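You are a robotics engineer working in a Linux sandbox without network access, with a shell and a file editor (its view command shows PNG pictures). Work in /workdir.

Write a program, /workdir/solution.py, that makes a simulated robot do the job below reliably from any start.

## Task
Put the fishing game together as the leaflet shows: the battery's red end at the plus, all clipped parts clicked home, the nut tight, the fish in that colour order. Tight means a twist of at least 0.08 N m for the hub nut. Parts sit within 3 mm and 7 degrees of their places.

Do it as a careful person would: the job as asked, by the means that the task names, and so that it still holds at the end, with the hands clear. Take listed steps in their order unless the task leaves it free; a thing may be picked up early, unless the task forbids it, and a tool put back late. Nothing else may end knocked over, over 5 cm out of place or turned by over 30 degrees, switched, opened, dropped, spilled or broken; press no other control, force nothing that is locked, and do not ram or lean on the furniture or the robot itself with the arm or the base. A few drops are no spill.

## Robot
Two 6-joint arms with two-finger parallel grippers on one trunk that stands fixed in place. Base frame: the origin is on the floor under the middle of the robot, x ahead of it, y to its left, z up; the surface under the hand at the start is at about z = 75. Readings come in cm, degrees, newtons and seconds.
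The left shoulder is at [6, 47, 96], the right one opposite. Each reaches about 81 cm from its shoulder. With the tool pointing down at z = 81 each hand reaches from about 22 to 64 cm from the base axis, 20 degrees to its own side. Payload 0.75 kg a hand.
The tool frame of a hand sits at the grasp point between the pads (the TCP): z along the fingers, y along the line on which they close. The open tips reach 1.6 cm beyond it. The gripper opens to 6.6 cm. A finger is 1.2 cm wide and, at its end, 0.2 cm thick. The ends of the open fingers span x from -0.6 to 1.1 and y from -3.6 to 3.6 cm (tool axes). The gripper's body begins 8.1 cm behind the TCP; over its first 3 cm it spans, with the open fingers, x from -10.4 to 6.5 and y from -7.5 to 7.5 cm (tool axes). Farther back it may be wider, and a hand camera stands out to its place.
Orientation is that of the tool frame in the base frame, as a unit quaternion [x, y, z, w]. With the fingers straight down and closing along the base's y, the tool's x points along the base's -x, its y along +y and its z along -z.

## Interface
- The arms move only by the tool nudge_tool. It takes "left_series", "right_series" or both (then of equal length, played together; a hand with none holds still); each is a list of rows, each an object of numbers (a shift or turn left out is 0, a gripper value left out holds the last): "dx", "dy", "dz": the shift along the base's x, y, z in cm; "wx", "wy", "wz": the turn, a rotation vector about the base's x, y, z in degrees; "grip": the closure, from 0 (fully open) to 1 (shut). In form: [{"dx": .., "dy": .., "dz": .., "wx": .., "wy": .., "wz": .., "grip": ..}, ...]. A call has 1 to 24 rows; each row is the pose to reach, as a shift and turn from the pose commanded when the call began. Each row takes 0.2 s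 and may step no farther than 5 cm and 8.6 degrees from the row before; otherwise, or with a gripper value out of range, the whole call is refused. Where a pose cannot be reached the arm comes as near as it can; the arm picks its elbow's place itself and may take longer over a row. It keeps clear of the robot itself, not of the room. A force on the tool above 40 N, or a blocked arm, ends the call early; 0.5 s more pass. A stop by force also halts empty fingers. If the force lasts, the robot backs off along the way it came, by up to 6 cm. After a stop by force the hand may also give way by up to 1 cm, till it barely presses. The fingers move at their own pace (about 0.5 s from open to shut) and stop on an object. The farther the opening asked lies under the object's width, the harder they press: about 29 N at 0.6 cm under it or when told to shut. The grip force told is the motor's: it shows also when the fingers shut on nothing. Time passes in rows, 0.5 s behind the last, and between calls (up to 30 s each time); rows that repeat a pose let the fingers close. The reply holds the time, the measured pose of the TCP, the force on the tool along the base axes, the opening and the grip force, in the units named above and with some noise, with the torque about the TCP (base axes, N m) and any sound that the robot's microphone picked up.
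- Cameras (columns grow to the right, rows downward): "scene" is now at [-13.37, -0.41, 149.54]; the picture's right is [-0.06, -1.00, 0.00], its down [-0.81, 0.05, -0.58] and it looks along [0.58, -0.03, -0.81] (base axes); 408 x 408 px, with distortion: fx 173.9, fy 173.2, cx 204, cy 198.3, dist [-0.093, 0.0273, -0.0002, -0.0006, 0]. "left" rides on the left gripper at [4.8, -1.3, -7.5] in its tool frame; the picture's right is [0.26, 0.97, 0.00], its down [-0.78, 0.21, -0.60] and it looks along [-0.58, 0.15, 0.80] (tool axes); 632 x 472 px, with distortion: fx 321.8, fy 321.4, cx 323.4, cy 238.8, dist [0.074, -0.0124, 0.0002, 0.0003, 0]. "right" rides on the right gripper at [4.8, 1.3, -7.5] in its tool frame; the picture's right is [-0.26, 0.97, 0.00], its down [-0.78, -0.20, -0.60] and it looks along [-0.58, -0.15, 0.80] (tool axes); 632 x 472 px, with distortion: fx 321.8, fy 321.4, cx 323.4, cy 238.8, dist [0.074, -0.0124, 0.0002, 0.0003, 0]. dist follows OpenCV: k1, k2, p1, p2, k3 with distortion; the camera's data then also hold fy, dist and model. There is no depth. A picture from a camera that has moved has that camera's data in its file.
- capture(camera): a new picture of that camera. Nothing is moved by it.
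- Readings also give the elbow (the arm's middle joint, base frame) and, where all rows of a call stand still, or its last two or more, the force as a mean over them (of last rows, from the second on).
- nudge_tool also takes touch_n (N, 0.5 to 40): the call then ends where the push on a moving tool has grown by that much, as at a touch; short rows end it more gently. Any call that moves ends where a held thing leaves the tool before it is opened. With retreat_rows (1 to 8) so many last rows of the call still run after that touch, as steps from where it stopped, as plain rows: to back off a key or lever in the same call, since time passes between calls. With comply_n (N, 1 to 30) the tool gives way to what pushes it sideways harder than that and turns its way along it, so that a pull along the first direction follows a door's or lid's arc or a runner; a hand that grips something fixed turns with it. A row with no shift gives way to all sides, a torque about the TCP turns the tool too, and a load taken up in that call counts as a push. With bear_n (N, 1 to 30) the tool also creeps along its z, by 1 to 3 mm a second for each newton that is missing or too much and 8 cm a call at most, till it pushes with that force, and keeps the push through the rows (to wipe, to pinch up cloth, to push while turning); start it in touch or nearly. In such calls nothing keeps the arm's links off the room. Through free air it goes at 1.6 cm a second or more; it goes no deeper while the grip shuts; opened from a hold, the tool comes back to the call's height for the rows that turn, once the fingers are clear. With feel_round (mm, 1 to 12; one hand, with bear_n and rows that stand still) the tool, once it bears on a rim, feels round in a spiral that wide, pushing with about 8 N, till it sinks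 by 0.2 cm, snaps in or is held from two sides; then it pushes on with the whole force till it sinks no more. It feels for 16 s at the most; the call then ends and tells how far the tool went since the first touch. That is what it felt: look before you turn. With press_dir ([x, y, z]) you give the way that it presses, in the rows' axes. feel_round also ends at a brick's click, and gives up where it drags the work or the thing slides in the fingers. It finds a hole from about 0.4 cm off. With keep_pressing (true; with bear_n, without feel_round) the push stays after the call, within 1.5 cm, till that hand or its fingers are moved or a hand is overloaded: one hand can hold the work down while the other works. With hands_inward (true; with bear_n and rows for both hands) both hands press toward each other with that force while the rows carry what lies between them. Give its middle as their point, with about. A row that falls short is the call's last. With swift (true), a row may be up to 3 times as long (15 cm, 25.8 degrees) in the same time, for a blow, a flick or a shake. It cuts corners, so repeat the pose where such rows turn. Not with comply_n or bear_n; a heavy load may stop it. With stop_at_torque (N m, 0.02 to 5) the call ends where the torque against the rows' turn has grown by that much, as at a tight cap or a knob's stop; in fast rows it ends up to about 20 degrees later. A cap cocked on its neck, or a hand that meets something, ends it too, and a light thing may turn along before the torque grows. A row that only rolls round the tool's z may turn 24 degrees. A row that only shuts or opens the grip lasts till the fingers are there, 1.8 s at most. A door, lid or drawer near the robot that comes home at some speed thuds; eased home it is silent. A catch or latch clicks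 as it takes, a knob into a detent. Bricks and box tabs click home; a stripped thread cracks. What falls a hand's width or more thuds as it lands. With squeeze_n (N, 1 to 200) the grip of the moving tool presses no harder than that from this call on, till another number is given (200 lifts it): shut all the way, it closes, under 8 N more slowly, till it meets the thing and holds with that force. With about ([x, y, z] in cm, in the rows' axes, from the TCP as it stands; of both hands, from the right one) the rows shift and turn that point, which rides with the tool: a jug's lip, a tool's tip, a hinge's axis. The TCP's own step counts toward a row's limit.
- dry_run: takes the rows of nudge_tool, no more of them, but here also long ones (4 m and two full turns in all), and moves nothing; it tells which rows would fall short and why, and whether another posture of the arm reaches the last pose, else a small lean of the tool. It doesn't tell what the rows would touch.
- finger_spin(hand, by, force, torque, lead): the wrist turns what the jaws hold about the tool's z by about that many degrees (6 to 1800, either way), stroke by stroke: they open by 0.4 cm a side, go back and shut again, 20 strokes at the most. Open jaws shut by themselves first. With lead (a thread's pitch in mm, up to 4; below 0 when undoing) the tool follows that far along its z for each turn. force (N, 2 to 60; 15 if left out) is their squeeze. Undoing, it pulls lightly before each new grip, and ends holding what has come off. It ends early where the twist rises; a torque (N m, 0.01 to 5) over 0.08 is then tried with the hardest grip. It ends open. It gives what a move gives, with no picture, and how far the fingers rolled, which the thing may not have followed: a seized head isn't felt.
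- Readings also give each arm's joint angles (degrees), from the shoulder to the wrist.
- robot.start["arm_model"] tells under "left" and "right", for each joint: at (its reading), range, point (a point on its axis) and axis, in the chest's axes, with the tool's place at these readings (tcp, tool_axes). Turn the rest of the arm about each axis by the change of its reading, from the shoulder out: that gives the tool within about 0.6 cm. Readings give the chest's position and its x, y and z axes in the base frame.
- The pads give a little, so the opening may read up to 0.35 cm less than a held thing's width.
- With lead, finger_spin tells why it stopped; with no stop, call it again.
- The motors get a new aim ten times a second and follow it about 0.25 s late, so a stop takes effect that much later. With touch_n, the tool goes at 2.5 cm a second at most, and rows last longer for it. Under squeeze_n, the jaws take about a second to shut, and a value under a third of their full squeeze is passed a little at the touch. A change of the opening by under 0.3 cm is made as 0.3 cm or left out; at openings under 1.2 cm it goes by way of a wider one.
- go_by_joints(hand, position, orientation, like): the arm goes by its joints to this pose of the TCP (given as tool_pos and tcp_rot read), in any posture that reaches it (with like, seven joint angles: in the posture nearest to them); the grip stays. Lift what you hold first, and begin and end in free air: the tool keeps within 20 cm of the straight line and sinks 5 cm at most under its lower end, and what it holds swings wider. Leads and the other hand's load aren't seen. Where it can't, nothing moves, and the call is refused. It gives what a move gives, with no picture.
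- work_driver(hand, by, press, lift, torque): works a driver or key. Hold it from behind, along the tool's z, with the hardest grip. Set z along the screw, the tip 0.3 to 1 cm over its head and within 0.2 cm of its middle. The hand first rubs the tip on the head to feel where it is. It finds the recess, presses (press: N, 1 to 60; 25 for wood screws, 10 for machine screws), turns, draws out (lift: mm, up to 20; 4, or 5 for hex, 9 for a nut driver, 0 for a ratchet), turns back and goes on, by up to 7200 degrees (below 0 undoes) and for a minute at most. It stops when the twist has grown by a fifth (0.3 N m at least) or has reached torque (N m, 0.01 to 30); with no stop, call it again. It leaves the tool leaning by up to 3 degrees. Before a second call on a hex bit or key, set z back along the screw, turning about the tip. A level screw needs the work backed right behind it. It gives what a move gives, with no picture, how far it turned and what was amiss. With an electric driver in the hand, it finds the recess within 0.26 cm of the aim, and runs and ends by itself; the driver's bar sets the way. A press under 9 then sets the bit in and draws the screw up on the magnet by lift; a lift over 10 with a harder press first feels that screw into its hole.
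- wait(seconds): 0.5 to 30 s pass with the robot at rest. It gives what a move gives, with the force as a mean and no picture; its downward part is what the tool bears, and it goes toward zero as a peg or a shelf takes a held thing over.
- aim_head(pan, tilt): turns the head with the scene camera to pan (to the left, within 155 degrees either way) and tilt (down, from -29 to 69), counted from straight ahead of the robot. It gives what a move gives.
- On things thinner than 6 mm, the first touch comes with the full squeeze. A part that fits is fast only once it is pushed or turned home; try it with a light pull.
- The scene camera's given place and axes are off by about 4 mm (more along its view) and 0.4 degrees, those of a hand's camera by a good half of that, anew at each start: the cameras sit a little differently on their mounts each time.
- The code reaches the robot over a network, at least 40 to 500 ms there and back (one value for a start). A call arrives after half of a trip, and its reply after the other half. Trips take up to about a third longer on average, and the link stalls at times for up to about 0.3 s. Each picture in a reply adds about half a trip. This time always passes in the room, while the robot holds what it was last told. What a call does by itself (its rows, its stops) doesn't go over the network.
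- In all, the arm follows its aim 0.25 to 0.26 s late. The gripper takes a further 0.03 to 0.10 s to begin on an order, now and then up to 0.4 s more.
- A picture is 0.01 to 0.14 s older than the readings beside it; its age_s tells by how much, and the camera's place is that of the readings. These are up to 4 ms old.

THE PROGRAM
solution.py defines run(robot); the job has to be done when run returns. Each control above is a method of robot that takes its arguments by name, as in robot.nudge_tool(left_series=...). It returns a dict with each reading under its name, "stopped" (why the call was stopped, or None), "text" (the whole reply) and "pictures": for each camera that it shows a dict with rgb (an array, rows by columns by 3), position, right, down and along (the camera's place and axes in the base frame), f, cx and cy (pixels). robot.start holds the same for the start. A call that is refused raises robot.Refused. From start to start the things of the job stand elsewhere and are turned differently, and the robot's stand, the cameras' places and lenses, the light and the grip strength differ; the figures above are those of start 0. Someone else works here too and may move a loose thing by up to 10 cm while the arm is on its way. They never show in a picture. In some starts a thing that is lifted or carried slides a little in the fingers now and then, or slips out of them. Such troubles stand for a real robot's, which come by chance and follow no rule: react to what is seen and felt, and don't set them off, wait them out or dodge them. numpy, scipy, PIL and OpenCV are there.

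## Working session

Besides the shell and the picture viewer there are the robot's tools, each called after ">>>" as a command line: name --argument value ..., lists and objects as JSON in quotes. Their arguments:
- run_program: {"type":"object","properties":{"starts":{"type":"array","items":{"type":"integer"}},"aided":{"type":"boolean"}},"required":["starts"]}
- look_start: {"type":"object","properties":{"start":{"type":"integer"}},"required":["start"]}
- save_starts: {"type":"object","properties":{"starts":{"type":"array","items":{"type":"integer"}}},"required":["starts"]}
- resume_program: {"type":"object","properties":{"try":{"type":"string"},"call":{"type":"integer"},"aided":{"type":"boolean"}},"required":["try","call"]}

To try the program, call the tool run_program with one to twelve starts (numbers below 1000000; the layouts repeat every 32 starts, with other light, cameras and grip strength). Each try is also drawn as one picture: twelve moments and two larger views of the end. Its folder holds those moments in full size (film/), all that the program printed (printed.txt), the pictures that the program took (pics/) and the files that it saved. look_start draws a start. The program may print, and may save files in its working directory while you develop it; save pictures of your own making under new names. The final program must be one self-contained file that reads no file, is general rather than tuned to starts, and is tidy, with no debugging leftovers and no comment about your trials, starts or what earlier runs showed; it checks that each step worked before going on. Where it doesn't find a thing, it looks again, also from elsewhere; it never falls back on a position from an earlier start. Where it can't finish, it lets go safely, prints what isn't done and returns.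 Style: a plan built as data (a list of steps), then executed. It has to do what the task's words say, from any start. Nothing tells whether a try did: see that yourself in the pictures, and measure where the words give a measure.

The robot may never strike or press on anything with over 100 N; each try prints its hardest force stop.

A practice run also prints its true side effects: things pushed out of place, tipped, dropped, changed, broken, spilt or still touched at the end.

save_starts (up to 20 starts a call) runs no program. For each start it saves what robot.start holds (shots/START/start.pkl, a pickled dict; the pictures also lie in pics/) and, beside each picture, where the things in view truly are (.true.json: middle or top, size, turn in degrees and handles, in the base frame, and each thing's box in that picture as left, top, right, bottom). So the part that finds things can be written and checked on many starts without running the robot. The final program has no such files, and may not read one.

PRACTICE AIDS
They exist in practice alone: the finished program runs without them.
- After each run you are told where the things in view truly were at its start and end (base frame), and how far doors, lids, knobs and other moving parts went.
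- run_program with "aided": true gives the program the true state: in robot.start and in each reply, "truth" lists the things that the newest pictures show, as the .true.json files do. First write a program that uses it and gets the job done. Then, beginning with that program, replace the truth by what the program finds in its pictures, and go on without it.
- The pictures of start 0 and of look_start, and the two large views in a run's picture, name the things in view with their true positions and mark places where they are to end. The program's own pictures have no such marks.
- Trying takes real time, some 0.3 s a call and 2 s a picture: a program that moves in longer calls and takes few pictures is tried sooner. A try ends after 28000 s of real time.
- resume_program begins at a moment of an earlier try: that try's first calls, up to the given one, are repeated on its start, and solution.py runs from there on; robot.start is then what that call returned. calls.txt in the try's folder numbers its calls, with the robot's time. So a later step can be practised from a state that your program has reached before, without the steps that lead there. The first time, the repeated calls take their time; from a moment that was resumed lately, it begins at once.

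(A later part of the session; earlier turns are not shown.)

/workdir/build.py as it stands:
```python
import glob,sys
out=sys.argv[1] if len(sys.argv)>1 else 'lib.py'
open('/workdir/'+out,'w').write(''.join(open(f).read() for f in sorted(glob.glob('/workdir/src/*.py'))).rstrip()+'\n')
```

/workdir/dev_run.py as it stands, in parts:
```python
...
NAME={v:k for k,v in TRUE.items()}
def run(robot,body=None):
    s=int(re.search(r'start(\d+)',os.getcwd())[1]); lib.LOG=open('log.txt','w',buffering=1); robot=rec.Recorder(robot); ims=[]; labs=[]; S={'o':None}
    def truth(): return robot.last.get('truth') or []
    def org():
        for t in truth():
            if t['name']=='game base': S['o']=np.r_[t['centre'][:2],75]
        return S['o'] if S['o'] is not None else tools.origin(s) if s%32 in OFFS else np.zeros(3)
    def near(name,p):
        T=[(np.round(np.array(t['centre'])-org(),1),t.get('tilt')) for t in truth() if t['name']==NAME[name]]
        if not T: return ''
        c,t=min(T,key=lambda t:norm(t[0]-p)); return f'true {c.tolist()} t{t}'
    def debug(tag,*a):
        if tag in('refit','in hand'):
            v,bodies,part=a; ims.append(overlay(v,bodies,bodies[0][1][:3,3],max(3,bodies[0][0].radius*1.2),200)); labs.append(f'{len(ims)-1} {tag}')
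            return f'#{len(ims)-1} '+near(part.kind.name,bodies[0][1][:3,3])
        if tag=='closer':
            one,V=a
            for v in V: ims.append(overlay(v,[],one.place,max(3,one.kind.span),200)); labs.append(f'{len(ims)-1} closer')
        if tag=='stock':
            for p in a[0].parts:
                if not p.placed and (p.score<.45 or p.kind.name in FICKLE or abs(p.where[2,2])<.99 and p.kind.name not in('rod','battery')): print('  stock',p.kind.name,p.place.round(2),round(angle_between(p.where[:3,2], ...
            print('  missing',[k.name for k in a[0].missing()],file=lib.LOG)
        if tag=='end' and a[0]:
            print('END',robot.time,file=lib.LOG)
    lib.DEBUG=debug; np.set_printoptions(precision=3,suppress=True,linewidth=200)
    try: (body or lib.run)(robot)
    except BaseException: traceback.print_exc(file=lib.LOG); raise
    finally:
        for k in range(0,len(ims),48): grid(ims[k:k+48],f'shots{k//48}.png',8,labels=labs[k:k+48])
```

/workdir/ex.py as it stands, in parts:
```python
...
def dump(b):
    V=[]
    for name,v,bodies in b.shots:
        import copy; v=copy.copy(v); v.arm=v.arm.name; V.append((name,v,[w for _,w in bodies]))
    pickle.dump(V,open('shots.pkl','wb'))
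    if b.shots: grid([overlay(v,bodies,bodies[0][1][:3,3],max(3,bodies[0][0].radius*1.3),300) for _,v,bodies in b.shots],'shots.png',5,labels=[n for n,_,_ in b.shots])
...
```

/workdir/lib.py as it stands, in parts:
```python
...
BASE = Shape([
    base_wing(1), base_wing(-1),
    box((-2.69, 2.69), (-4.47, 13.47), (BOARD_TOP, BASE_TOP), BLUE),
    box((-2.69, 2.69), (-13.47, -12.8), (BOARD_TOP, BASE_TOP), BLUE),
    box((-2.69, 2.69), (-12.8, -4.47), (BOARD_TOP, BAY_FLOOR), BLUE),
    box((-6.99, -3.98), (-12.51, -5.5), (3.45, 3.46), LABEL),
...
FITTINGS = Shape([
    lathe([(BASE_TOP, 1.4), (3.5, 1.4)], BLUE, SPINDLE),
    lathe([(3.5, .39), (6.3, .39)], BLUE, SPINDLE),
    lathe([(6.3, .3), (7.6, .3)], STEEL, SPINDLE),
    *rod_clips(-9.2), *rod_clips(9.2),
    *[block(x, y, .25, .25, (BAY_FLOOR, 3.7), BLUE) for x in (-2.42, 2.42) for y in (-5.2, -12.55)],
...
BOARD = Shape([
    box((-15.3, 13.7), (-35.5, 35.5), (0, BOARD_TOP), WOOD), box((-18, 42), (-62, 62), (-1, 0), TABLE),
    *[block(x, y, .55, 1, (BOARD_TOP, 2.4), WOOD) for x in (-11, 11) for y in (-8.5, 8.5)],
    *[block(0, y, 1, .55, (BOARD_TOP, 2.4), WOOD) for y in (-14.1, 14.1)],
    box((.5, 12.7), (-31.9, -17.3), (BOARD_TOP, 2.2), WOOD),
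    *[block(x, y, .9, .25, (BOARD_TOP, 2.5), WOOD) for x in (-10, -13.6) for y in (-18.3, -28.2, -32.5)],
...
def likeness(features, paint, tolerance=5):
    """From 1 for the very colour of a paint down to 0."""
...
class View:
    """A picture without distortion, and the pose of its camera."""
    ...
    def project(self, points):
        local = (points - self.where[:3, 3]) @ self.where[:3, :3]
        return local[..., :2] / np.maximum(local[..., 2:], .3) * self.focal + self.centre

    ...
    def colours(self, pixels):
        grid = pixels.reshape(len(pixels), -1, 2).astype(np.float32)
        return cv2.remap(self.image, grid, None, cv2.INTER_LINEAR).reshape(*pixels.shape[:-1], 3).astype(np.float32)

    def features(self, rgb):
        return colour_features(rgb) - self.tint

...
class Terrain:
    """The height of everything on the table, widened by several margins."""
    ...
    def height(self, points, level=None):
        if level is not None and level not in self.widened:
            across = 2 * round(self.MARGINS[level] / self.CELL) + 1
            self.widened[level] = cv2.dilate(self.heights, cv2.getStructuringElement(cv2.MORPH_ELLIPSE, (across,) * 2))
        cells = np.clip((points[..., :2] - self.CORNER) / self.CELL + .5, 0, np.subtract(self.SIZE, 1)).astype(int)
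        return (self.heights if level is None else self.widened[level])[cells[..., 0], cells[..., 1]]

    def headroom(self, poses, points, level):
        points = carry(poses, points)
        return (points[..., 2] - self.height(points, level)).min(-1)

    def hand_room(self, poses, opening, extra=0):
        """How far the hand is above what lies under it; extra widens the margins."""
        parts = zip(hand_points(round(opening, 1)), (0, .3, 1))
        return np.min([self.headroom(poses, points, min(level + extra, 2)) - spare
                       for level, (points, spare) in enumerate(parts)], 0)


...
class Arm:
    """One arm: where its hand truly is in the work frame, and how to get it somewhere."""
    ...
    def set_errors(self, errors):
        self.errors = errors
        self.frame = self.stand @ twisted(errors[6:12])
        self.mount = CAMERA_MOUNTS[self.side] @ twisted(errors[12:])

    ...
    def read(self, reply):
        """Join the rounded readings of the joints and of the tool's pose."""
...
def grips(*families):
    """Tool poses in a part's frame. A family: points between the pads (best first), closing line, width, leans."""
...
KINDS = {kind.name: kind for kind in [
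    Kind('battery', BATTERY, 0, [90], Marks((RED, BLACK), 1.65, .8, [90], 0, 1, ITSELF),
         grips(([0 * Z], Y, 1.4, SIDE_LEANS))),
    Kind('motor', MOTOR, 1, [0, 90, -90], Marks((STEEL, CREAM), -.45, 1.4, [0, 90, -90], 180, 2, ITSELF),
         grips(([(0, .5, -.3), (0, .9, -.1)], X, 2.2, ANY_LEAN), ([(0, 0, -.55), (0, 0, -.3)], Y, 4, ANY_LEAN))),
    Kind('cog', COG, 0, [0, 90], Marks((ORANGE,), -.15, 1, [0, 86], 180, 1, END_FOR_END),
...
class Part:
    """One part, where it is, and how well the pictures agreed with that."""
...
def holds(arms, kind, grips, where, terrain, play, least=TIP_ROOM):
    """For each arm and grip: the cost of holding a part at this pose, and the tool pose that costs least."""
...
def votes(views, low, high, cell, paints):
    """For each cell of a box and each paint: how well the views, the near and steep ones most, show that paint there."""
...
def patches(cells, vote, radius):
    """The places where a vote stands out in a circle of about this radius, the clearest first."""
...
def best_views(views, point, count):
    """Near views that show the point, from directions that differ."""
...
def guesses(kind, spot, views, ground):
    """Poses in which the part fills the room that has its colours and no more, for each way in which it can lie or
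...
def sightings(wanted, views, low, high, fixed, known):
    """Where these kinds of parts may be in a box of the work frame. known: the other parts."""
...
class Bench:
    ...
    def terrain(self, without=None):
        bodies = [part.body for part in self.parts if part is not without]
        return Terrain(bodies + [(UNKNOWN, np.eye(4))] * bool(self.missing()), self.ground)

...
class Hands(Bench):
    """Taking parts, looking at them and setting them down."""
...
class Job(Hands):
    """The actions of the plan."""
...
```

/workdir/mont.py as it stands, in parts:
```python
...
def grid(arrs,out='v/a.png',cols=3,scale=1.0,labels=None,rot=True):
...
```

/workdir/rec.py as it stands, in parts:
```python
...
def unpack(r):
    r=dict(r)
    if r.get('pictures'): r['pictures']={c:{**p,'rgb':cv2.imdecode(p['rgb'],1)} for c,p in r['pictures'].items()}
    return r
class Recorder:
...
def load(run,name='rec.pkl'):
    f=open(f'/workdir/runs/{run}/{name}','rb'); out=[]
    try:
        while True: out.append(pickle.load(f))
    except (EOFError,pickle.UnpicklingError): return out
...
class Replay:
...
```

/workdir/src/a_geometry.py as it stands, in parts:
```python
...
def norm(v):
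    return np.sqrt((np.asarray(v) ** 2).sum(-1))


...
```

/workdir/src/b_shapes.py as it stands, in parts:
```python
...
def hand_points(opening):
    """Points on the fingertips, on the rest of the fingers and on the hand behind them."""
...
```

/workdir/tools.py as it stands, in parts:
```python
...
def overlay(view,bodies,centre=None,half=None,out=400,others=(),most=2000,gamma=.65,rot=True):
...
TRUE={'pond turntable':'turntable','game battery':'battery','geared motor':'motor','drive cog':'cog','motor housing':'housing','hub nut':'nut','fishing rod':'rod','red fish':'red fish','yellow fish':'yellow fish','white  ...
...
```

```bash
cd /workdir; cut -c1-250 runs/031_start16/log.txt | awk 'NR>1' | head -70
```

```text
closer yellow fish [ 13.4 -32.7   3.1] 0.43 3 [('yellow fish', [13.4, -32.7, 3.2], 0.57)]
closer motor [-13.8   6.3   2.5] 0.42 3 [('motor', [-13.7, 6.3, 2.5], 0.41), ('motor', [-13.6, 0.8, 2.5], 0.11), ('nut', [-13.9, 5.4, 2.5], 0.16), ('nut', [-14.2, 4.8, 2.4], 0.14), ('nut', [-14.2, 0.8, 2.6], 0.09)]
closer yellow fish [  6.2 -32.8   3.1] 0.37 3 [('yellow fish', [6.3, -32.8, 3.1], 0.48), ('nut', [2.4, -29.9, 2.6], 0.0)]
closer nut [16.3 32.7  1.5] 0.31 3 [('motor', [16.4, 31.7, 1.0], 0.13), ('motor', [16.9, 27.9, 1.2], 0.11), ('nut', [16.7, 31.5, 1.1], 0.2), ('nut', [16.6, 27.9, 1.3], 0.18)]
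closer nut [16.2 38.2  1.6] 0.25 3 [('motor', [16.7, 43.6, 2.1], 0.25), ('motor', [16.3, 34.4, 1.1], 0.17), ('motor', [16.1, 36.6, 1.2], 0.21), ('nut', [16.5, 41.4, 1.3], 0.37), ('nut', [16.4, 35.1, 1.2], 0.16), ('nut', [16.5, 39.3, 1.3], 0.35)]
closer motor [17.2 20.7  0.9] 0.24 3 [('motor', [17.3, 20.6, 0.8], 0.25), ('motor', [16.6, 22.0, 1.2], 0.14), ('nut', [16.7, 22.5, 1.1], 0.14), ('nut', [16.7, 20.0, 1.1], 0.36), ('nut', [16.6, 22.6, 1.1], 0.26), ('nut', [16.1, 24.1, 1.1], 0.11)]
closer nut [-16.4  20.9   1.4] 0.25 3 [('motor', [-16.7, 21.6, 0.8], 0.14), ('motor', [-19.4, 26.4, 2.3], 0.06), ('motor', [-11.6, 23.8, 3.1], 0.06), ('motor', [-20.9, 15.4, 1.2], 0.14), ('nut', [-16.1, 20.8, 1.6], 0.27), ('nut', [-19.4, 24.0, 1.3], 
closer motor [15.5 17.2  2.8] 0.17 3 [('motor', [18.4, 19.6, 1.1], 0.18), ('motor', [17.0, 20.2, 0.9], 0.14), ('nut', [17.3, 19.4, 1.2], 0.19)]
  stock housing [ -2.32 -37.     1.93] 17 0.52
  stock cog [-12.51  28.78   2.06] 1 0.66
  stock motor [-13.73   6.27   2.51] 89 0.41
  stock nut [16.5  41.37  1.27] 124 0.37
  missing []
===== battery 0 190.9 237.3
leg battery left cost 0.1 5.2 tilt 10 (array([-5. , -2. ,  4.1]), array([ 0.5, -0.9,  0. ]))
  refit battery 0.52 0.76 [ 0. -0. -0.] [-9.98 24.98  2.65] 1 #27 true [-10.0, 25.0, 2.6] t0
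  at part [ 0.06  0.11 -0.02] width 1.27
  in hand 0.49 0.51 [-0.03  0.   -0.02  0.1  -1.21  0.6 ] base 0.48 [-0.01 -0.04] [-5.12 -1.98  6.3 ] #28 true [-5.2, -2.0, 6.3] t3
  refit battery 0.53 0.83 [-0.07 -0.04 -0.01] [-4.98 -2.09  4.09] 1 #29 true [-5.1, -2.1, 4.1] t8
leg battery right cost 0.0 1.1 tilt 0 None
  refit battery 0.45 0.8 [-0.08  0.08 -0.02] [-5.06 -2.01  4.08] 0 #30 true [-5.1, -2.1, 4.1] t8
  at part [ 0.02 -0.07 -0.21] width 1.27
  in hand 0.36 0.35 [-0.2  -0.02 -0.08  0.05 -3.45 -0.11] base 0.52 [-0.04 -0.01] [  0.   -11.13   4.94] #31 true [0.2, -11.2, 5.3] t8
  TAP [0. 0.] rim 0.1 (-0.03 0.08 0.02) [-7.0, -7.5, 8.3]
  PRESS 13 [-0.06  0.04  0.01] 0 [6.3, 8.1, 9.6]
  PRESS 21 [-0.08 -0.01 -0.5 ] 1 [-2.1, -1.4, 22.1]
===== motor 0 289.5 262.4
leg motor left cost 0.0 12.6 tilt 1 (array([-5. ,  5. ,  4.5]), array([-1.,  0.,  0.]))
  refit motor 0.4 0.74 [ 0.03  0.01 -0.04] [-13.7    6.28   2.47] 2 #32 true [-13.7, 6.3, 2.5] t90
  off part [ 0.06 -0.08  0.21] [-4.4, 7.5, 1.9]
  at part [-0.04  0.08  0.12] width 3.89
  in hand 0.5 0.5 [ 0.01  0.01 -0.01 -1.09 -1.57 -0.14] base 0.58 [ 0.01 -0.  ] [-5.11  5.26  6.76] #33 true [-5.2, 5.2, 6.8] t90
  refit motor 0.58 0.81 [-0.01 -0.05 -0.03] [-4.95  4.89  4.46] 1 #34 true [-5.0, 4.9, 4.5] t90
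leg motor left cost 2.9 5.8 tilt 51 (array([-5. , -2. ,  4.8]), array([0., 0., 1.]))
  refit motor 0.6 0.87 [ 0.01 -0.03 -0.02] [-4.94  4.86  4.44] 0 #35 true [-5.0, 4.9, 4.5] t90
  off part [-0.1   0.09 -0.22] [-1.7, 1.7, 3.8]
  at part [0.02 0.15 0.01] width 3.89
TROUBLE the motor sits badly in the fingers
  in hand 0.4 0.45 [-0.01  0.03  0.08 -0.46  0.74 -0.12] base 0.6 [0.08 0.01] [-5.08  4.8   7.02] #36 true [-5.2, 4.7, 7.0] t2
  refit motor 0.52 0.81 [-0.26  0.    0.01] [-5.17  5.01  4.76] 2 #37 true [-5.1, 5.0, 4.7] t0
===== motor 1 297.9 365.2
leg motor left cost 0.1 4.2 tilt 11 (array([-5. , -2. ,  4.8]), array([0., 0., 1.]))
  refit motor 0.5 0.85 [ 0.06  0.01 -0.03] [-5.11  5.02  4.73] 1 #38 true [-5.1, 5.0, 4.7] t0
  at part [-0.04  0.11 -0.01] width 2.08
  in hand 0.34 0.32 [-0.12  0.01  0.    1.64 -1.5   1.01] base 0.54 [-0.05 -0.05] [-4.75 -2.18  7.15] #39 true [-4.8, -2.2, 7.2] t2
  refit motor 0.53 0.82 [-0.06  0.02  0.  ] [-4.98 -2.13  4.75] 1 #40 true [-5.0, -2.2, 4.7] t0
leg motor right cost 0.0 0.0 tilt 1 None
  refit motor 0.56 0.9 [0.01 0.01 0.  ] [-4.97 -2.12  4.76] 1 #41 true [-5.0, -2.2, 4.7] t0
  at part [-0.06 -0.01  0.04] width 2.08
  in hand 0.51 0.51 [ 0.01  0.03 -0.   -0.49 -0.37 -0.21] base 0.53 [0.01 0.04] [ 0.05 -6.67  5.56] #42 true [0.1, -6.7, 5.6] t1
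  TAP [0. 0.] rim 0.33 (0.12 -0.04 0.31) (0.12 -0.05 0.32) (0.11 -0.06 0.32) (0.10 -0.05 0.33) (-0.14 0.06 0.20) (-0.12 0.06 0.18) (-0.10 0.04 0.07) [-8.0, -9.2, 4.8]
  PRESS 13 [-0.14 -0.05  0.08] 0 [-3.6, -6.0, 4.3]
  PRESS 21 [-0.07 -0.02 -0.08] 1 [-5.4, -8.7, 22.1]
===== cog 0 428.1 390.9
leg cog left cost 1.7 2.7 tilt 29 None
  refit cog 0.41 0.82 [0.05 0.03 0.  ] [-12.46  28.81   2.06] 0 #43 true [-12.5, 28.8, 2.0] t0
  at part [-0.15 -0.08  0.05] width 2.05
  in hand 0.44 0.44 [-0.16 -0.04  0.01 -0.78 -1.09 -3.62] base 0.62 [-0.08 -0.04] [-0.09 -5.62  7.38] #44 true [-0.1, -5.8, 7.3] t2
  TAP [0. 0.] rim 0.9 (-0.02 0.05 0.93) (0.01 0.08 0.92) (0.08 0.07 0.89) (0.17 0.03 0.88) (0.18 0.00 0.88) (0.19 0.01 0.88) (0.17 0.00 0.89) (0.01 0.05 0.59) [-4.9, 5.2, 3.4]
  PRESS 13 [ 0.05  0.03 -0.01] 1 [5.2, -4.7, 17.4]
===== housing 0 432.9 467.2
leg housing right cost 0.9 0.1 tilt 17 None
  refit housing 0.67 0.94 [ 0.03  0.06 -0.04] [ -2.29 -36.95   1.88] 0 #45 true [-2.3, -37.0, 1.9] t17
  at part [-0.4   0.89 -0.03] width 1.11
TROUBLE the fingers have not got the housing
closer housing [ -2.1 -40.4   1.1] 0.21 3 [('housing', [-2.1, -40.3, 1.1], 0.26)]
  stock nut [16.5  41.37  1.27] 124 0.37
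  missing ['housing']
closer housing [ -2.1 -40.3   1.1] 0.2 3 [('housing', [-2.1, -40.4, 1.1], 0.25)]
  stock nut [16.5  41.37  1.27] 124 0.37
```

View /workdir/runs/031_start16/shots0.png

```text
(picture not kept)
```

```bash
cd /workdir; cat > calls.py <<'E'
"""calls.py RUN t0 t1 [arm] : short list of the calls between two times"""
import sys,rec,numpy as np
np.set_printoptions(precision=2,suppress=True,linewidth=200)
L=rec.load(sys.argv[1]); a,b=map(float,sys.argv[2:4]); t=0
for i,(n,k,r) in enumerate(L):
    t=r.get('time',t)
    if a<=t<=b:
        h='left' if 'left_series' in k or k.get('hand')=='left' or k.get('camera')=='left' else 'right'
        rows=k.get(h+'_series',[]); last=rows[-1] if rows else {}
        print(i,n[:5],h[0],t,len(rows),np.array([last.get(x,0) for x in('dx','dy','dz')]),round(last.get('grip',-1),2),{x:y for x,y in k.items() if 'series' not in x and x not in('like','position','orientation','hand','camera')} or '',r.get(h+'_tool_pos',''),r.get(h+'_force',''),r.get(h+'_width',''),r.get(h+'_grasp_force',''),r.get('heard',''),r.get('stopped') or '')
E
python3 calls.py 031_start16 467 490; ls runs/031_start16/pics | wc -l
```

```text
267 nudge l 467.2 4 [-0.11 -0.29  5.2 ] -1  [45.61, -5.56, 84.07] [2.0, -2.6, -3.3] 3.05 0.1  
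268 nudge l 472.4 22 [-15.91  53.54  29.04] -1  [30.22, 47.05, 116.24] [5.1, -1.0, 4.5] 3.05 0.1  
269 nudge r 475.7 13 [ 14.07   8.9  -34.58] 0.0  [43.67, -38.47, 81.74] [0.8, -1.4, 3.2] 6.59 0.1  
270 captu r 475.7 0 [0 0 0] -1       
271 nudge r 476.9 2 [ 0.66  0.69 -1.64] -1  [43.82, -37.94, 79.84] [-6.1, -1.2, 2.7] 6.59 0.1  
272 nudge r 479.1 8 [-0.16  0.37 -2.08] -1  [44.02, -37.3, 78.0] [-1.0, 0.6, 2.9] 6.59 0.0  
273 nudge r 480.4 1 [0.23 0.04 0.45] 1.0 {'squeeze_n': 200} [44.32, -38.21, 77.97] [0.5, -4.3, -0.6] 1.11 33.0  
274 nudge r 481.2 1 [0. 0. 0.] 1.0 {'squeeze_n': 200} [44.32, -38.21, 77.97] [1.2, -4.8, -1.0] 1.11 33.5  
275 nudge r 482.4 1 [0. 0. 0.] 0.0  [44.13, -37.5, 78.0] [-2.8, 0.0, -0.5] 6.56 0.0  
276 nudge r 484.1 5 [ 0.38 -0.18  4.53] -1  [44.27, -37.47, 81.94] [-0.5, -0.1, -4.8] 6.56 0.1  
277 nudge r 487.1 12 [-0.59 10.8  15.86] -1  [44.44, -26.96, 98.3] [-8.5, -5.0, -1.9] 6.56 0.1  
278 captu r 487.1 0 [0 0 0] -1       
566
```

```bash
cd /workdir; python3 - <<'E'
import rec,cv2,numpy as np
L=rec.load('031_start16'); r=rec.unpack(L[270][2]); im=r['pictures']['right']['rgb']
print([t for t in r['truth'] if 'hous' in t['name']])
import glob
ims=[im]
# a side view from the survey
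for i,(n,k,x) in enumerate(L[:60]):
    if n=='capture' and k['camera']=='right':
        t=[t for t in x['truth'] if 'hous' in t['name']]
        if t: print(i,t[0].get('box'),t[0].get('boxes'))
ims+= [rec.unpack(L[i][2])['pictures']['right']['rgb'] for i in range(len(L[:60])) if L[i][0]=='capture' and L[i][1]['camera']=='right'][9:15:1]
ims=ims[:6]
cv2.imwrite('v/a.png',np.vstack([np.hstack(ims[:3]),np.hstack(ims[3:6])])[...,::-1])
E
```

```text
[{'name': 'motor housing', 'centre': [44.0, -37.0, 76.9], 'size': [8.5, 5.9, 2.0], 'yaw': -7.0, 'tilt': 17, 'foot_top_z': [75.0, 78.7]}]
5 None None
7 None None
9 None None
11 None None
13 None None
15 None None
17 None None
19 None None
21 None None
23 None None
25 None None
27 None None
29 None None
32 None None
34 None None
```

View /workdir/v/a.png

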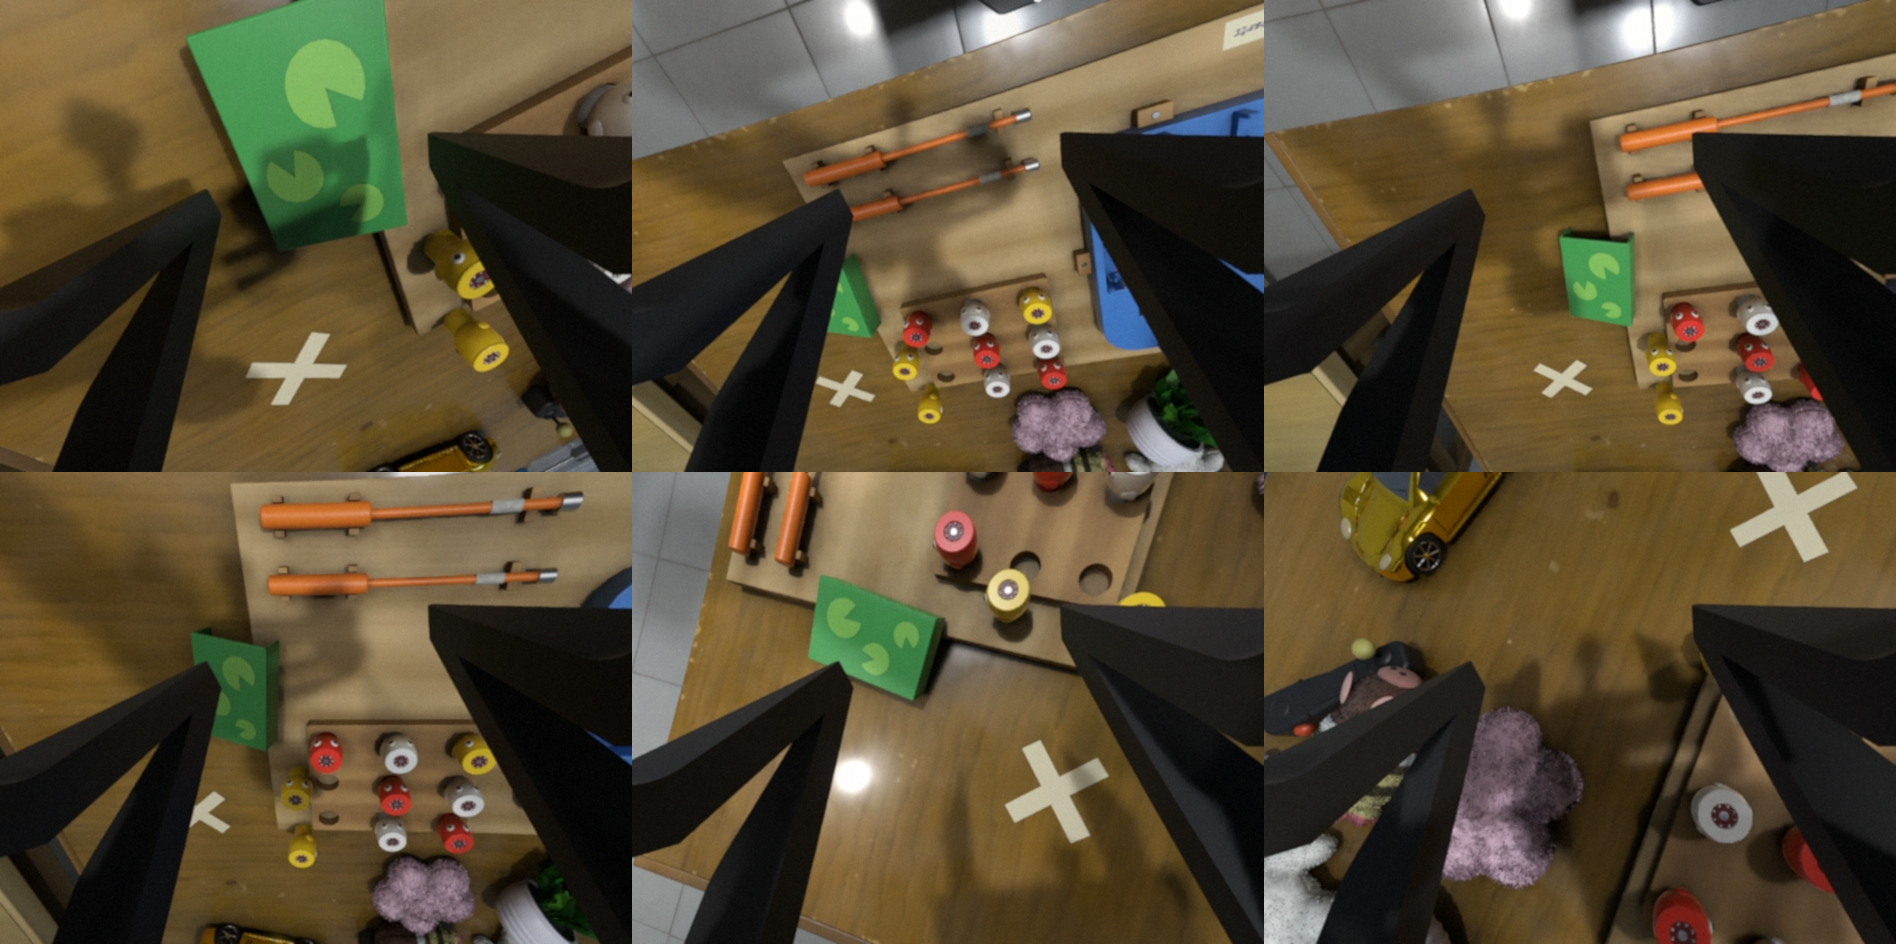

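```bash
cd /workdir; python3 - <<'E'
import rec,cv2,numpy as np
from scipy.spatial.transform import Rotation as R
L=rec.load('031_start16')
for i in range(269,279):
    n,k,r=L[i]
    print(i,[(t['centre'],t['tilt'],t['yaw']) for t in r.get('truth',[]) if 'hous' in t['name']], list(r.get('pictures',{})), R.from_quat(r['right_tcp_rot']).as_matrix()[:,1:].T.round(2).tolist() if 'right_tcp_rot' in r else '')
print(L[273][2]['text'][:600])
E
```

```text
269 [([44.0, -37.0, 76.9], 17, -7.0)] [] [[0.06, 0.96, 0.26], [0.03, 0.26, -0.97]]
270 [([44.0, -37.0, 76.9], 17, -7.0)] ['right'] 
271 [([44.0, -37.0, 76.9], 17, -7.0)] [] [[0.08, 0.96, 0.26], [0.03, 0.26, -0.96]]
272 [([43.8, -39.1, 78.0], 96, -7.0)] [] [[0.06, 0.95, 0.29], [0.03, 0.29, -0.96]]
273 [([44.4, -38.0, 78.3], 117, -5.0)] [] [[0.06, 0.95, 0.29], [0.04, 0.29, -0.96]]
274 [([44.4, -38.0, 78.3], 117, -5.0)] [] [[0.06, 0.95, 0.29], [0.04, 0.29, -0.96]]
275 [([44.2, -38.8, 77.7], 140, -6.0)] [] [[0.06, 0.96, 0.29], [0.04, 0.29, -0.96]]
276 [([44.3, -38.0, 78.1], 118, -3.0)] [] [[0.05, 0.96, 0.29], [0.03, 0.29, -0.96]]
277 [([44.2, -40.4, 76.0], 180, -2.0)] [] [[0.69, 0.68, -0.26], [-0.12, -0.25, -0.96]]
278 [([44.2, -40.4, 76.0], 180, -2.0)] ['right'] 
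time: 480.4
left_tool_pos: [30.12, 47.12, 116.19]
left_tcp_rot: [-0.002, 0.996, -0.002, 0.09]
left_force: [2.7, -0.9, 2.4]
left_torque: [0.02, -0.05, -0.08]
left_width: 3.05
left_grasp_force: 0.1
left_joint angles: [-0.4, -25.7, 0.0, 95.8, 0.2, 99.7, -0.2]
left_elbow: [-1.71, 46.88, 125.58]
right_tool_pos: [44.32, -38.21, 77.97]
right_tcp_rot: [0.035, 0.989, 0.146, 0.017]
right_force: [0.5, -4.3, -0.6]
right_torque: [-0.02, -0.01, 0.16]
right_width: 1.11
right_grasp_force: 33.0
right_joint angles: [4.7, 26.1, 0.0, 114.5, 26.9, 38.5, -12.4]
right_elbow: [24.48, -45.49, 120.3]
right joints allow
```

```bash
cd /workdir
python3 - <<'E'
s=open('/workdir/dev_run.py').read()
s=s.replace("    lib.DEBUG=debug;","""    F=open('snap.pkl','wb'); J={}
    def vs(V): return [(v.n,v.where,np.array(v.tint),cv2.imencode('.png',v.open)[1]) for v in V]
    def ps(P): return [(p.kind.name,p.where,p.placed,p.clicked,p.score) for p in P]
    def snap(tag,**k): pickle.dump(dict(tag=tag,n=robot.n,time=robot.time,o=org(),**k),F); F.flush()
    O=ORIG
    def picture(self):
        v=O['picture'](self); v.n=getattr(robot._r,'n',robot.n) if isinstance(robot._r,rec.Replay) else robot.n; return v
    def sight(wanted,views,low,high,fixed,known,*a):
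        snap('sight',wanted=[k.name for k in wanted],views=vs(views),low=low,high=high,known=ps(known)); return O['sightings'](wanted,views,low,high,fixed,known,*a)
    def fetch(self,part,goal):
        snap('fetch',part=self.parts.index(part),goal=goal,parts=ps(self.parts),arms=[(a.errors,a.stand,a.angles) for a in self.arms]); return O['fetch'](self,part,goal)
    def refit(self,part,view,*a):
        snap('refit',part=self.parts.index(part),parts=ps(self.parts),views=vs([view]),args=a); return O['refit'](self,part,view,*a)
    lib.Arm.picture,lib.sightings,lib.Hands.fetch,lib.Hands.refit=picture,sight,fetch,refit
    lib.DEBUG=debug;""")
s=s.replace("def run(robot,body=None):","ORIG=dict(picture=lib.Arm.picture,sightings=lib.sightings,fetch=lib.Hands.fetch,refit=lib.Hands.refit)\ndef run(robot,body=None):")
s=s.replace("robot=rec.Recorder(robot);","robot=rec.Recorder(robot,'rec.pkl' if not isinstance(robot,rec.Replay) else '/dev/null');")
s=s.replace("lib.LOG=open('log.txt','w',buffering=1);","lib.LOG=open('log.txt' if not isinstance(robot,rec.Replay) else 'relog.txt','w',buffering=1);")
open('/workdir/dev_run.py','w').write(s)
E
cat > snap.py <<'E'
"""offline access to what a dev run recorded"""
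from tools import *
import rec
lib.LOG=sys.stdout; lib.DEBUG=lambda *a:''
class Run:
    def __init__(s,name):
        s.name=name; s.L=rec.load(name); s.S=rec.load(name,'snap.pkl')
    def of(s,tag): return [x for x in s.S if x['tag']==tag]
    def views(s,x):
        out=[]
        for n,where,tint,mask in x['views']:
            _,k,r=s.L[n]; v=View(rec.unpack(r)['pictures'][k['camera']],where,tint); v.open=cv2.imdecode(mask,0); v.n=n; out.append(v)
        return out
    def parts(s,P):
        out=[]
        for name,where,placed,clicked,score in P:
            p=Part(KINDS[name],where,score); p.placed,p.clicked=placed,clicked; out.append(p)
        return out
    def truth(s,x):
        T={}
        for n in [v[0] for v in x.get('views',[])] or [x['n']]:
            for t in s.L[n][2].get('truth') or []:
                if t['name'] in TRUE: T[t['name'],tuple(np.round(t['centre']))]=(TRUE[t['name']],np.array(t['centre'])-x['o'],t['tilt'])
        return list(T.values())
    def job(s,x):
        class R: start=rec.unpack(s.L[0][2])
        j=Job(R,[KINDS[p[0]] for p in x['parts']]); j.parts=s.parts(x['parts'])
        for a,(e,stand,q) in zip(j.arms,x['arms']): a.stand=stand; a.set_errors(e); a.angles=q
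        return j
FIXED=[(BOARD,np.eye(4)),(BASE,np.eye(4)),(FITTINGS,np.eye(4))]
E
cat > replay.py <<'E'
import sys,os,rec
name=sys.argv[1]; R=rec.Replay(name)
import dev_run
os.chdir('/workdir/runs/'+name)
try: dev_run.run(R)
except rec.End: pass
E
python3 build.py; (timeout 500 python3 replay.py 031_start5 > /dev/null; timeout 200 python3 replay.py 031_start2 >/dev/null) & (timeout 300 python3 replay.py 031_start16 >/dev/null;  timeout 200 python3 replay.py 031_start0 >/dev/null); wait; ls -la runs/031_start*/snap.pkl; wc -l runs/031_start*/relog.txt runs/031_start*/log.txt
```

```text
-rw-r--r-- 1 agent agent 2247974 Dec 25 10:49 runs/031_start0/snap.pkl
-rw-r--r-- 1 agent agent 1104145 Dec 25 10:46 runs/031_start16/snap.pkl
-rw-r--r-- 1 agent agent  818825 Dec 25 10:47 runs/031_start2/snap.pkl
-rw-r--r-- 1 agent agent  808106 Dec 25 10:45 runs/031_start5/snap.pkl
   259 runs/031_start0/relog.txt
    88 runs/031_start16/relog.txt
   260 runs/031_start2/relog.txt
   151 runs/031_start5/relog.txt
   259 runs/031_start0/log.txt
    88 runs/031_start16/log.txt
   260 runs/031_start2/log.txt
   151 runs/031_start5/log.txt
  1516 total
```

```bash
cd /workdir; cat > t30.py <<'E'
from snap import *
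r=Run('031_start5'); x=r.of('sight')[0]; V=r.views(x); print(len(V))
seen=sightings([KINDS['housing']],V,x['low'],x['high'],FIXED,[])
for p in seen: print(p.kind.name,p.place,p.where[:3,0],p.score)
cells,vote=votes(V,x['low'],x['high'],.5,[GREEN])
ground=Terrain(FIXED)
vote *= ((cells[..., 2] > BARE.height(cells)) & (cells[..., 2] < ground.height(cells, 2) + 3.5))[..., None]
print(patches(cells,vote[...,0],3)[:8])
F=[x for x in r.of('fetch') if x['parts'][x['part']][0]=='housing']
for x in F:
    p=x['parts'][x['part']]; print(p[1][:3,3],p[1][:3,0],p[1][:3,2],p[4])
bv=best_views(V,np.array([-3.8,-29,2.4]),6)
grid([overlay(v,[(HOUSING,p[1])],p[1][:3,3],7,300) for v in bv],'v/a.png',6)
x=F[0]; j=r.job(x); part=j.parts[x['part']]; T=j.terrain(part)
print(holds(j.arms,part.kind,part.kind.grips,part.where,T,.4)[0]); print(holds(j.arms,part.kind,part.kind.grips,x['goal'],T,.25)[0])
for p in j.parts: print(p.kind.name,p.place,round(p.score,2))
E
python3 t30.py
```

```text
30
housing [ -3.296 -29.502   4.927] [ 0.602  0.178 -0.779] 0.13255718231696437
housing [19.391 41.397  3.681] [ 0.487  0.239 -0.84 ] 0.018155399900093763
[[ -3.5 -30.    3. ]
 [ 20.5  41.    1.5]
 [ 20.   -5.    1. ]]
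[ -3.799 -28.973   2.431] [1.    0.    0.001] [-0.001  0.004  1.   ] 0.5472224021281467
[ -3.787 -28.919   2.376] [ 1.    -0.003  0.009] [-0.009  0.008  1.   ] 0.5428479214461899
[ -3.788 -28.932   2.396] [ 1.    -0.004  0.006] [-0.006  0.009  1.   ] 0.5413604177528791
[ -3.788 -28.927   2.426] [ 1.    -0.002  0.021] [-0.021  0.011  1.   ] 0.5460336214553495Traceback (most recent call last):
  File "/workdir/lib.py", line 666, in call
    self.read(getattr(self.robot, control)(**arguments))
              ~~~~~~~^^^^^^^^^^^^^^^^^^^^^
AttributeError: type object 'R' has no attribute 'go_by_joints'

During handling of the above exception, another exception occurred:

Traceback (most recent call last):
  File "/workdir/t30.py", line 14, in <module>
    x=F[0]; j=r.job(x); part=j.parts[x['part']]; T=j.terrain(part)
              ~~~~~^^^
  File "/workdir/snap.py", line 27, in job
    j=Job(R,[KINDS[p[0]] for p in x['parts']]); j.parts=s.parts(x['parts'])
  File "/workdir/lib.py", line 1268, in __init__
    self.arms = [Arm(robot, name, stand) for name in ('right', 'left')]
                 ~~~^^^^^^^^^^^^^^^^^^^^
  File "/workdir/lib.py", line 627, in __init__
    self.anchor()
    ~~~~~~~~~~~^^
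  File "/workdir/lib.py", line 708, in anchor
    self.call('go_by_joints', hand=self.name, like=self.reply[self.name + '_joint angles'],
    ~~~~~~~~~^^^^^^^^^^^^^^^^^^^^^^^^^^^^^^^^^^^^^^^^^^^^^^^^^^^^^^^^^^^^^^^^^^^^^^^^^^^^^^
  File "/workdir/lib.py", line 667, in call
    except self.robot.Refused as refusal:
           ^^^^^^^^^^^^^^^^^^
AttributeError: type object 'R' has no attribute 'Refused'
```

View /workdir/v/a.png

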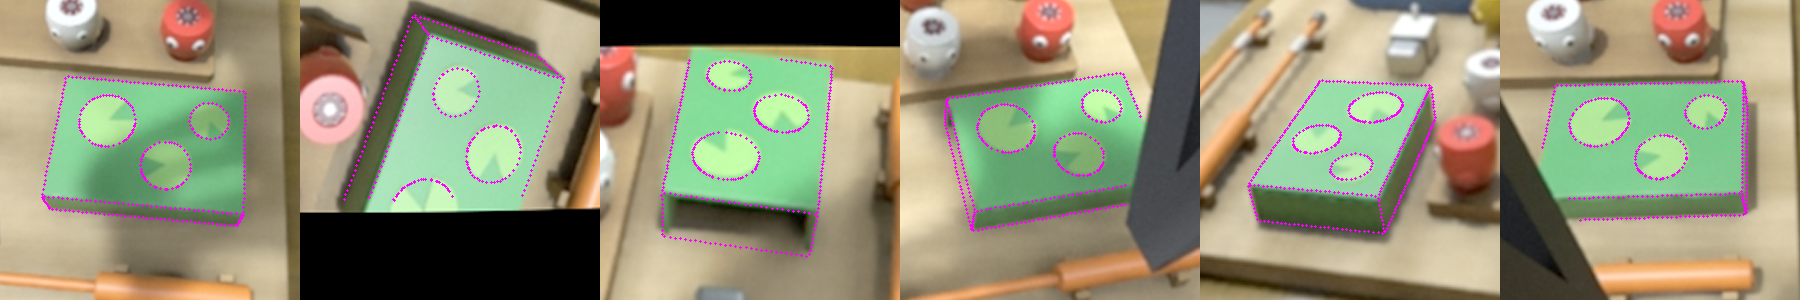

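```bash
cd /workdir; python3 - <<'E'
s=open('snap.py').read()
s=s.replace("class R: start=rec.unpack(s.L[0][2])","class R:\n            start=rec.unpack(s.L[0][2]); Refused=Trouble\n            go_by_joints=staticmethod(lambda **k:s.L[0][2])")
open('snap.py','w').write(s)
E
cat > t30.py <<'E'
from snap import *
r=Run('031_start5'); x=r.of('sight')[0]; V=r.views(x); k=KINDS['housing']; ground=Terrain(FIXED)
spot=np.array([-3.5,-30,3.]); bv=best_views(V,spot,6)
for g in guesses(k,spot,bv,ground): print(g[:3,3],g[:3,0],g[:3,2])
for v in bv:
    f=v.features(v.colours(v.project(np.array([[-2,-29,3.4],[-5.5,-32,3.4],[-3,-27,3.5]])))); print(f.round(2).tolist(),likeness(f,GREEN),likeness(f,LIME))
F=[x for x in r.of('fetch') if x['parts'][x['part']][0]=='housing']
x=F[0]; j=r.job(x); part=j.parts[x['part']]; T=j.terrain(part)
print(holds(j.arms,part.kind,part.kind.grips,part.where,T,.4)[0][:44]); print(holds(j.arms,part.kind,part.kind.grips,x['goal'],T,.25)[0][:44])
tools=part.where@k.grips.tools; print(T.hand_room(tools,6.6))
for pts,l in zip(hand_points(6.6),range(3)): print(T.headroom(tools[10:12],pts,l))
for p in j.parts:
    if norm(p.place-part.place)<12: print(p.kind.name,p.place,round(p.score,2))
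E
python3 t30.py
```

```text
[ -3.439 -30.489   2.4  ] [-0.117  0.993  0.   ] [0. 0. 1.]
[ -3.439 -30.489   2.8  ] [-0.117  0.993  0.   ] [0. 0. 1.]
[ -3.439 -30.489   3.2  ] [-0.117  0.993  0.   ] [0. 0. 1.]
[ -3.439 -30.489   2.4  ] [ 0.117 -0.993  0.   ] [0. 0. 1.]
[ -3.439 -30.489   2.8  ] [ 0.117 -0.993  0.   ] [0. 0. 1.]
[ -3.439 -30.489   3.2  ] [ 0.117 -0.993  0.   ] [0. 0. 1.]
[ -2.969 -29.576   4.767] [-0.647 -0.179  0.741] [0.752 0.009 0.659]
[ -2.969 -29.576   4.715] [ 0.647  0.179 -0.741] [0.752 0.009 0.659]
[ -3.522 -30.52    3.108] [-0.25   0.963 -0.101] [0.074 0.123 0.99 ]
[ -3.522 -30.52    3.582] [-0.25   0.963 -0.101] [0.074 0.123 0.99 ]
[ -3.522 -30.52    3.108] [ 0.25  -0.963  0.101] [0.074 0.123 0.99 ]
[ -3.522 -30.52    3.602] [ 0.25  -0.963  0.101] [0.074 0.123 0.99 ]
[[-0.6299999952316284, -0.550000011920929, 4.860000133514404], [-0.6100000143051147, -0.5400000214576721, 4.710000038146973], [-0.33000001311302185, -0.5899999737739563, 5.090000152587891]] [1.    1.    0.336] [0.072 0.09  1.   ]
[[-0.3700000047683716, -0.3499999940395355, 5.110000133514404], [-0.44999998807907104, -0.4099999964237213, 4.96999979019165], [-0.25999999046325684, -0.4399999976158142, 4.949999809265137]] [1.    1.    0.741] [0.449 0.238 0.999]
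[[-0.6899999976158142, -0.6000000238418579, 4.840000152587891], [-0.6600000262260437, -0.5600000023841858, 4.860000133514404], [-0.3100000023841858, -0.6299999952316284, 5.139999866485596]] [1.    1.    0.216] [0.047 0.058 1.   ]
[[-0.6600000262260437, -0.5799999833106995, 4.789999961853027], [-0.6200000047683716, -0.550000011920929, 4.329999923706055], [-0.3700000047683716, -0.6700000166893005, 4.599999904632568]] [1.    1.    0.238] [0.062 0.1   1.   ]
[[-0.5099999904632568, -0.46000000834465027, 4.920000076293945], [-0.4399999976158142, -0.4000000059604645, 4.940000057220459], [-0.3199999928474426, -0.5199999809265137, 5.090000152587891]] [1.    1.    0.583] [0.156 0.271 0.995]
[[-0.6600000262260437, -0.5799999833106995, 4.789999961853027], [-0.6000000238418579, -0.5299999713897705, 4.820000171661377], [-0.33000001311302185, -0.6200000047683716, 5.059999942779541]] [1.    1.    0.255] [0.058 0.084 1.   ]
[  inf   inf   inf   inf 2.8     inf 2.11  1.955   inf   inf   inf   inf   inf   inf   inf   inf   inf   inf   inf   inf   inf   inf   inf   inf   inf   inf 3.193 2.915
 2.505 2.355 2.043 2.016   inf   inf   inf   inf   inf   inf   inf   inf   inf   inf   inf   inf]
[  inf   inf   inf   inf   inf   inf   inf   inf   inf   inf 0.297 0.735 0.132 0.111 0.444 0.444 1.    1.    1.778 1.778   inf 2.778   inf   inf   inf   inf   inf   inf
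   inf   inf   inf   inf 0.669 1.116 0.533 0.511 0.844 0.844 1.4   1.4   2.178 2.178   inf 3.178]
[-1.626 -3.199 -0.456 -1.395  0.178 -0.242  0.469  0.504 -0.158  0.069 -0.369 -0.37  -0.368 -0.587 -0.571 -0.798 -0.768 -0.587 -1.024 -0.79  -1.047 -1.051 -1.226 -2.799
 -0.096 -0.995  0.578  0.158  0.869  0.904  0.242  0.469  0.031  0.03   0.032 -0.187 -0.171 -0.398 -0.368 -0.187 -0.624 -0.391 -0.647 -0.651]
[0.826 0.826]
[-0.069 -0.07 ]
[6.427 6.372]
rod [-10.004 -25.018   2.566] 0.52
rod [-13.595 -24.994   2.555] 0.51
red fish [  6.616 -24.623   3.126] 0.48
red fish [  2.189 -30.214   3.123] 0.48
white fish [  2.178 -24.587   3.167] 0.47
yellow fish [  6.665 -30.175   3.103] 0.38
housing [ -3.799 -28.973   2.431] 0.55
```

```bash
cd /workdir; cat > nutlog.py <<'E'
import rec,sys,numpy as np
from scipy.spatial.transform import Rotation as R
L=rec.load(sys.argv[1]); prev=None; out=[]
for i,(n,k,r) in enumerate(L):
    for h in('left','right'):
        rows=k.get(h+'_series')
        if not rows: continue
        T=[t for t in r.get('truth') or [] if t['name']=='hub nut']; M=R.from_quat(r[h+'_tcp_rot']).as_matrix(); yaw=np.degrees(np.arctan2(M[1,1],M[0,1]))
        if T and T[0]['centre'][2]>81.5 and r[h+'_grasp_force']>5 and abs(rows[-1].get('wz',0))>5 and prev and r[h+'_width']<2.7 and r[h+'_width']>2.3:
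            w=lambda a:(a+180)%360-180
            tq=np.array(r[h+'_torque']); out.append(f"{i} {r['time']} cmd {rows[-1]['wz']:.0f} hand {w(yaw-prev[0]):.0f} nut {w(T[0]['yaw']-prev[1]):.0f} z {T[0]['centre'][2]} tz {tq@M[:,2]:.2f} Tz {tq[2]:.2f} J5 {r[h+'_joint angles'][6]} f {r[h+'_grasp_force']} {(r['stopped'] or '')[:30]} {r.get('heard','')}")
        if T: prev=yaw,T[0]['yaw']
print('\n'.join(out[-int(sys.argv[2]):]))
E
python3 nutlog.py 031_start2 12; tail -30 runs/031_start2/printed.txt
```

```text
505 922.4 cmd 103 hand 103 nut 0 z 82.1 tz 0.06 Tz -0.06 J5 13.0 f 32.6  
525 949.1 cmd -45 hand -45 nut 0 z 82.1 tz 0.07 Tz -0.06 J5 -26.4 f 32.7  
571 1013.2 cmd -37 hand -37 nut 0 z 82.1 tz -0.04 Tz 0.06 J5 -2.5 f 33.2  
606 1074.4 cmd -47 hand -47 nut 0 z 82.1 tz -0.01 Tz 0.02 J5 14.7 f 33.3  
625 1100.3 cmd -69 hand -69 nut 0 z 82.1 tz -0.05 Tz 0.04 J5 34.7 f 33.2  
695 1197.2 cmd 127 hand 131 nut 0 z 82.1 tz 0.08 Tz -0.10 J5 -96.6 f 33.0  
696 1199.1 cmd 26 hand 27 nut 0 z 82.1 tz 0.11 Tz -0.09 J5 -118.0 f 33.0  
720 1242.0 cmd 90 hand 143 nut 0 z 82.1 tz 0.06 Tz -0.12 J5 -31.1 f 33.6  
721 1245.6 cmd 70 hand 74 nut 0 z 82.1 tz -0.04 Tz -0.01 J5 -120.7 f 32.3  
741 1275.5 cmd 50 hand 50 nut 0 z 82.1 tz 0.06 Tz -0.06 J5 -28.6 f 32.8  
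760 1306.5 cmd 138 hand 139 nut 0 z 82.1 tz 0.10 Tz -0.10 J5 -0.4 f 32.1  
761 1311.3 cmd 110 hand 112 nut 0 z 82.1 tz -0.07 Tz 0.06 J5 -95.2 f 32.7  
the nut is not where it should be; trying again
no grip gets the red fish to its place; trying again
no grip gets the red fish to its place; trying again
no grip gets the red fish to its place; trying again
no grip gets the red fish to its place; trying again
no grip gets the red fish to its place; trying again
no grip gets the red fish to its place; trying again
the red fish is not where it should be; trying again
The fishing game is put together.
```

```bash
cd /workdir; sed -i "s/if T and T\[0\]\['centre'\]\[2\]>81.5 and r\[h+'_grasp_force'\]>5/if T and T[0]['centre'][2]>81.5 and 28>r[h+'_grasp_force']>5/" nutlog.py; python3 nutlog.py 031_start2 26
```

```text
304 554.4 cmd -115 hand -115 nut -113 z 82.7 tz -0.13 Tz 0.07 J5 75.4 f 13.6  
312 570.6 cmd -115 hand -115 nut -114 z 82.6 tz 0.01 Tz 0.05 J5 75.8 f 14.1  
319 586.5 cmd -115 hand -115 nut -115 z 82.6 tz -0.09 Tz 0.10 J5 75.7 f 14.5  
328 604.6 cmd -115 hand -115 nut -114 z 82.6 tz -0.02 Tz 0.07 J5 76.0 f 14.5  
335 619.2 cmd -115 hand -115 nut -113 z 82.5 tz 0.01 Tz 0.06 J5 76.1 f 13.6  
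342 633.6 cmd -115 hand -115 nut -114 z 82.5 tz -0.01 Tz 0.05 J5 76.1 f 14.3  
349 649.5 cmd -115 hand -115 nut -114 z 82.5 tz -0.05 Tz 0.09 J5 76.1 f 14.6  
356 663.8 cmd -115 hand -115 nut -115 z 82.4 tz -0.10 Tz 0.09 J5 76.2 f 14.7  
363 679.5 cmd -115 hand -115 nut -114 z 82.4 tz -0.03 Tz 0.13 J5 76.4 f 13.7  
372 695.7 cmd -115 hand -115 nut -114 z 82.4 tz -0.00 Tz 0.07 J5 75.9 f 14.4  
380 713.0 cmd -115 hand -115 nut -113 z 82.4 tz -0.05 Tz 0.12 J5 76.6 f 13.6  
387 728.9 cmd -115 hand -115 nut -113 z 82.3 tz -0.06 Tz 0.10 J5 76.2 f 16.5  
394 744.0 cmd -115 hand -115 nut -114 z 82.3 tz -0.02 Tz 0.10 J5 76.4 f 14.3  
402 759.6 cmd -115 hand -115 nut -114 z 82.3 tz -0.05 Tz 0.08 J5 76.5 f 14.7  
410 776.3 cmd -115 hand -115 nut -114 z 82.2 tz -0.07 Tz 0.10 J5 76.2 f 14.3  
417 790.5 cmd -115 hand -115 nut -112 z 82.2 tz -0.04 Tz 0.12 J5 76.6 f 13.6  
426 808.6 cmd -115 hand -115 nut -115 z 82.2 tz -0.10 Tz 0.09 J5 76.9 f 15.2  
433 822.7 cmd -73 hand -73 nut -73 z 82.1 tz -0.01 Tz 0.06 J5 31.2 f 14.4  
439 829.7 cmd -42 hand -43 nut -42 z 82.1 tz -0.04 Tz 0.09 J5 76.0 f 14.7  
446 840.9 cmd -42 hand -42 nut -43 z 82.1 tz -0.01 Tz 0.11 J5 -31.9 f 14.2  
450 846.5 cmd -42 hand -43 nut -42 z 82.1 tz -0.03 Tz 0.13 J5 49.8 f 14.6  
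456 853.9 cmd -30 hand -30 nut -19 z 82.1 tz -0.16 Tz 0.03 J5 76.2 f 14.8  
464 866.3 cmd -18 hand -18 nut -2 z 82.1 tz -0.15 Tz 0.23 J5 -63.7 f 15.5  
```

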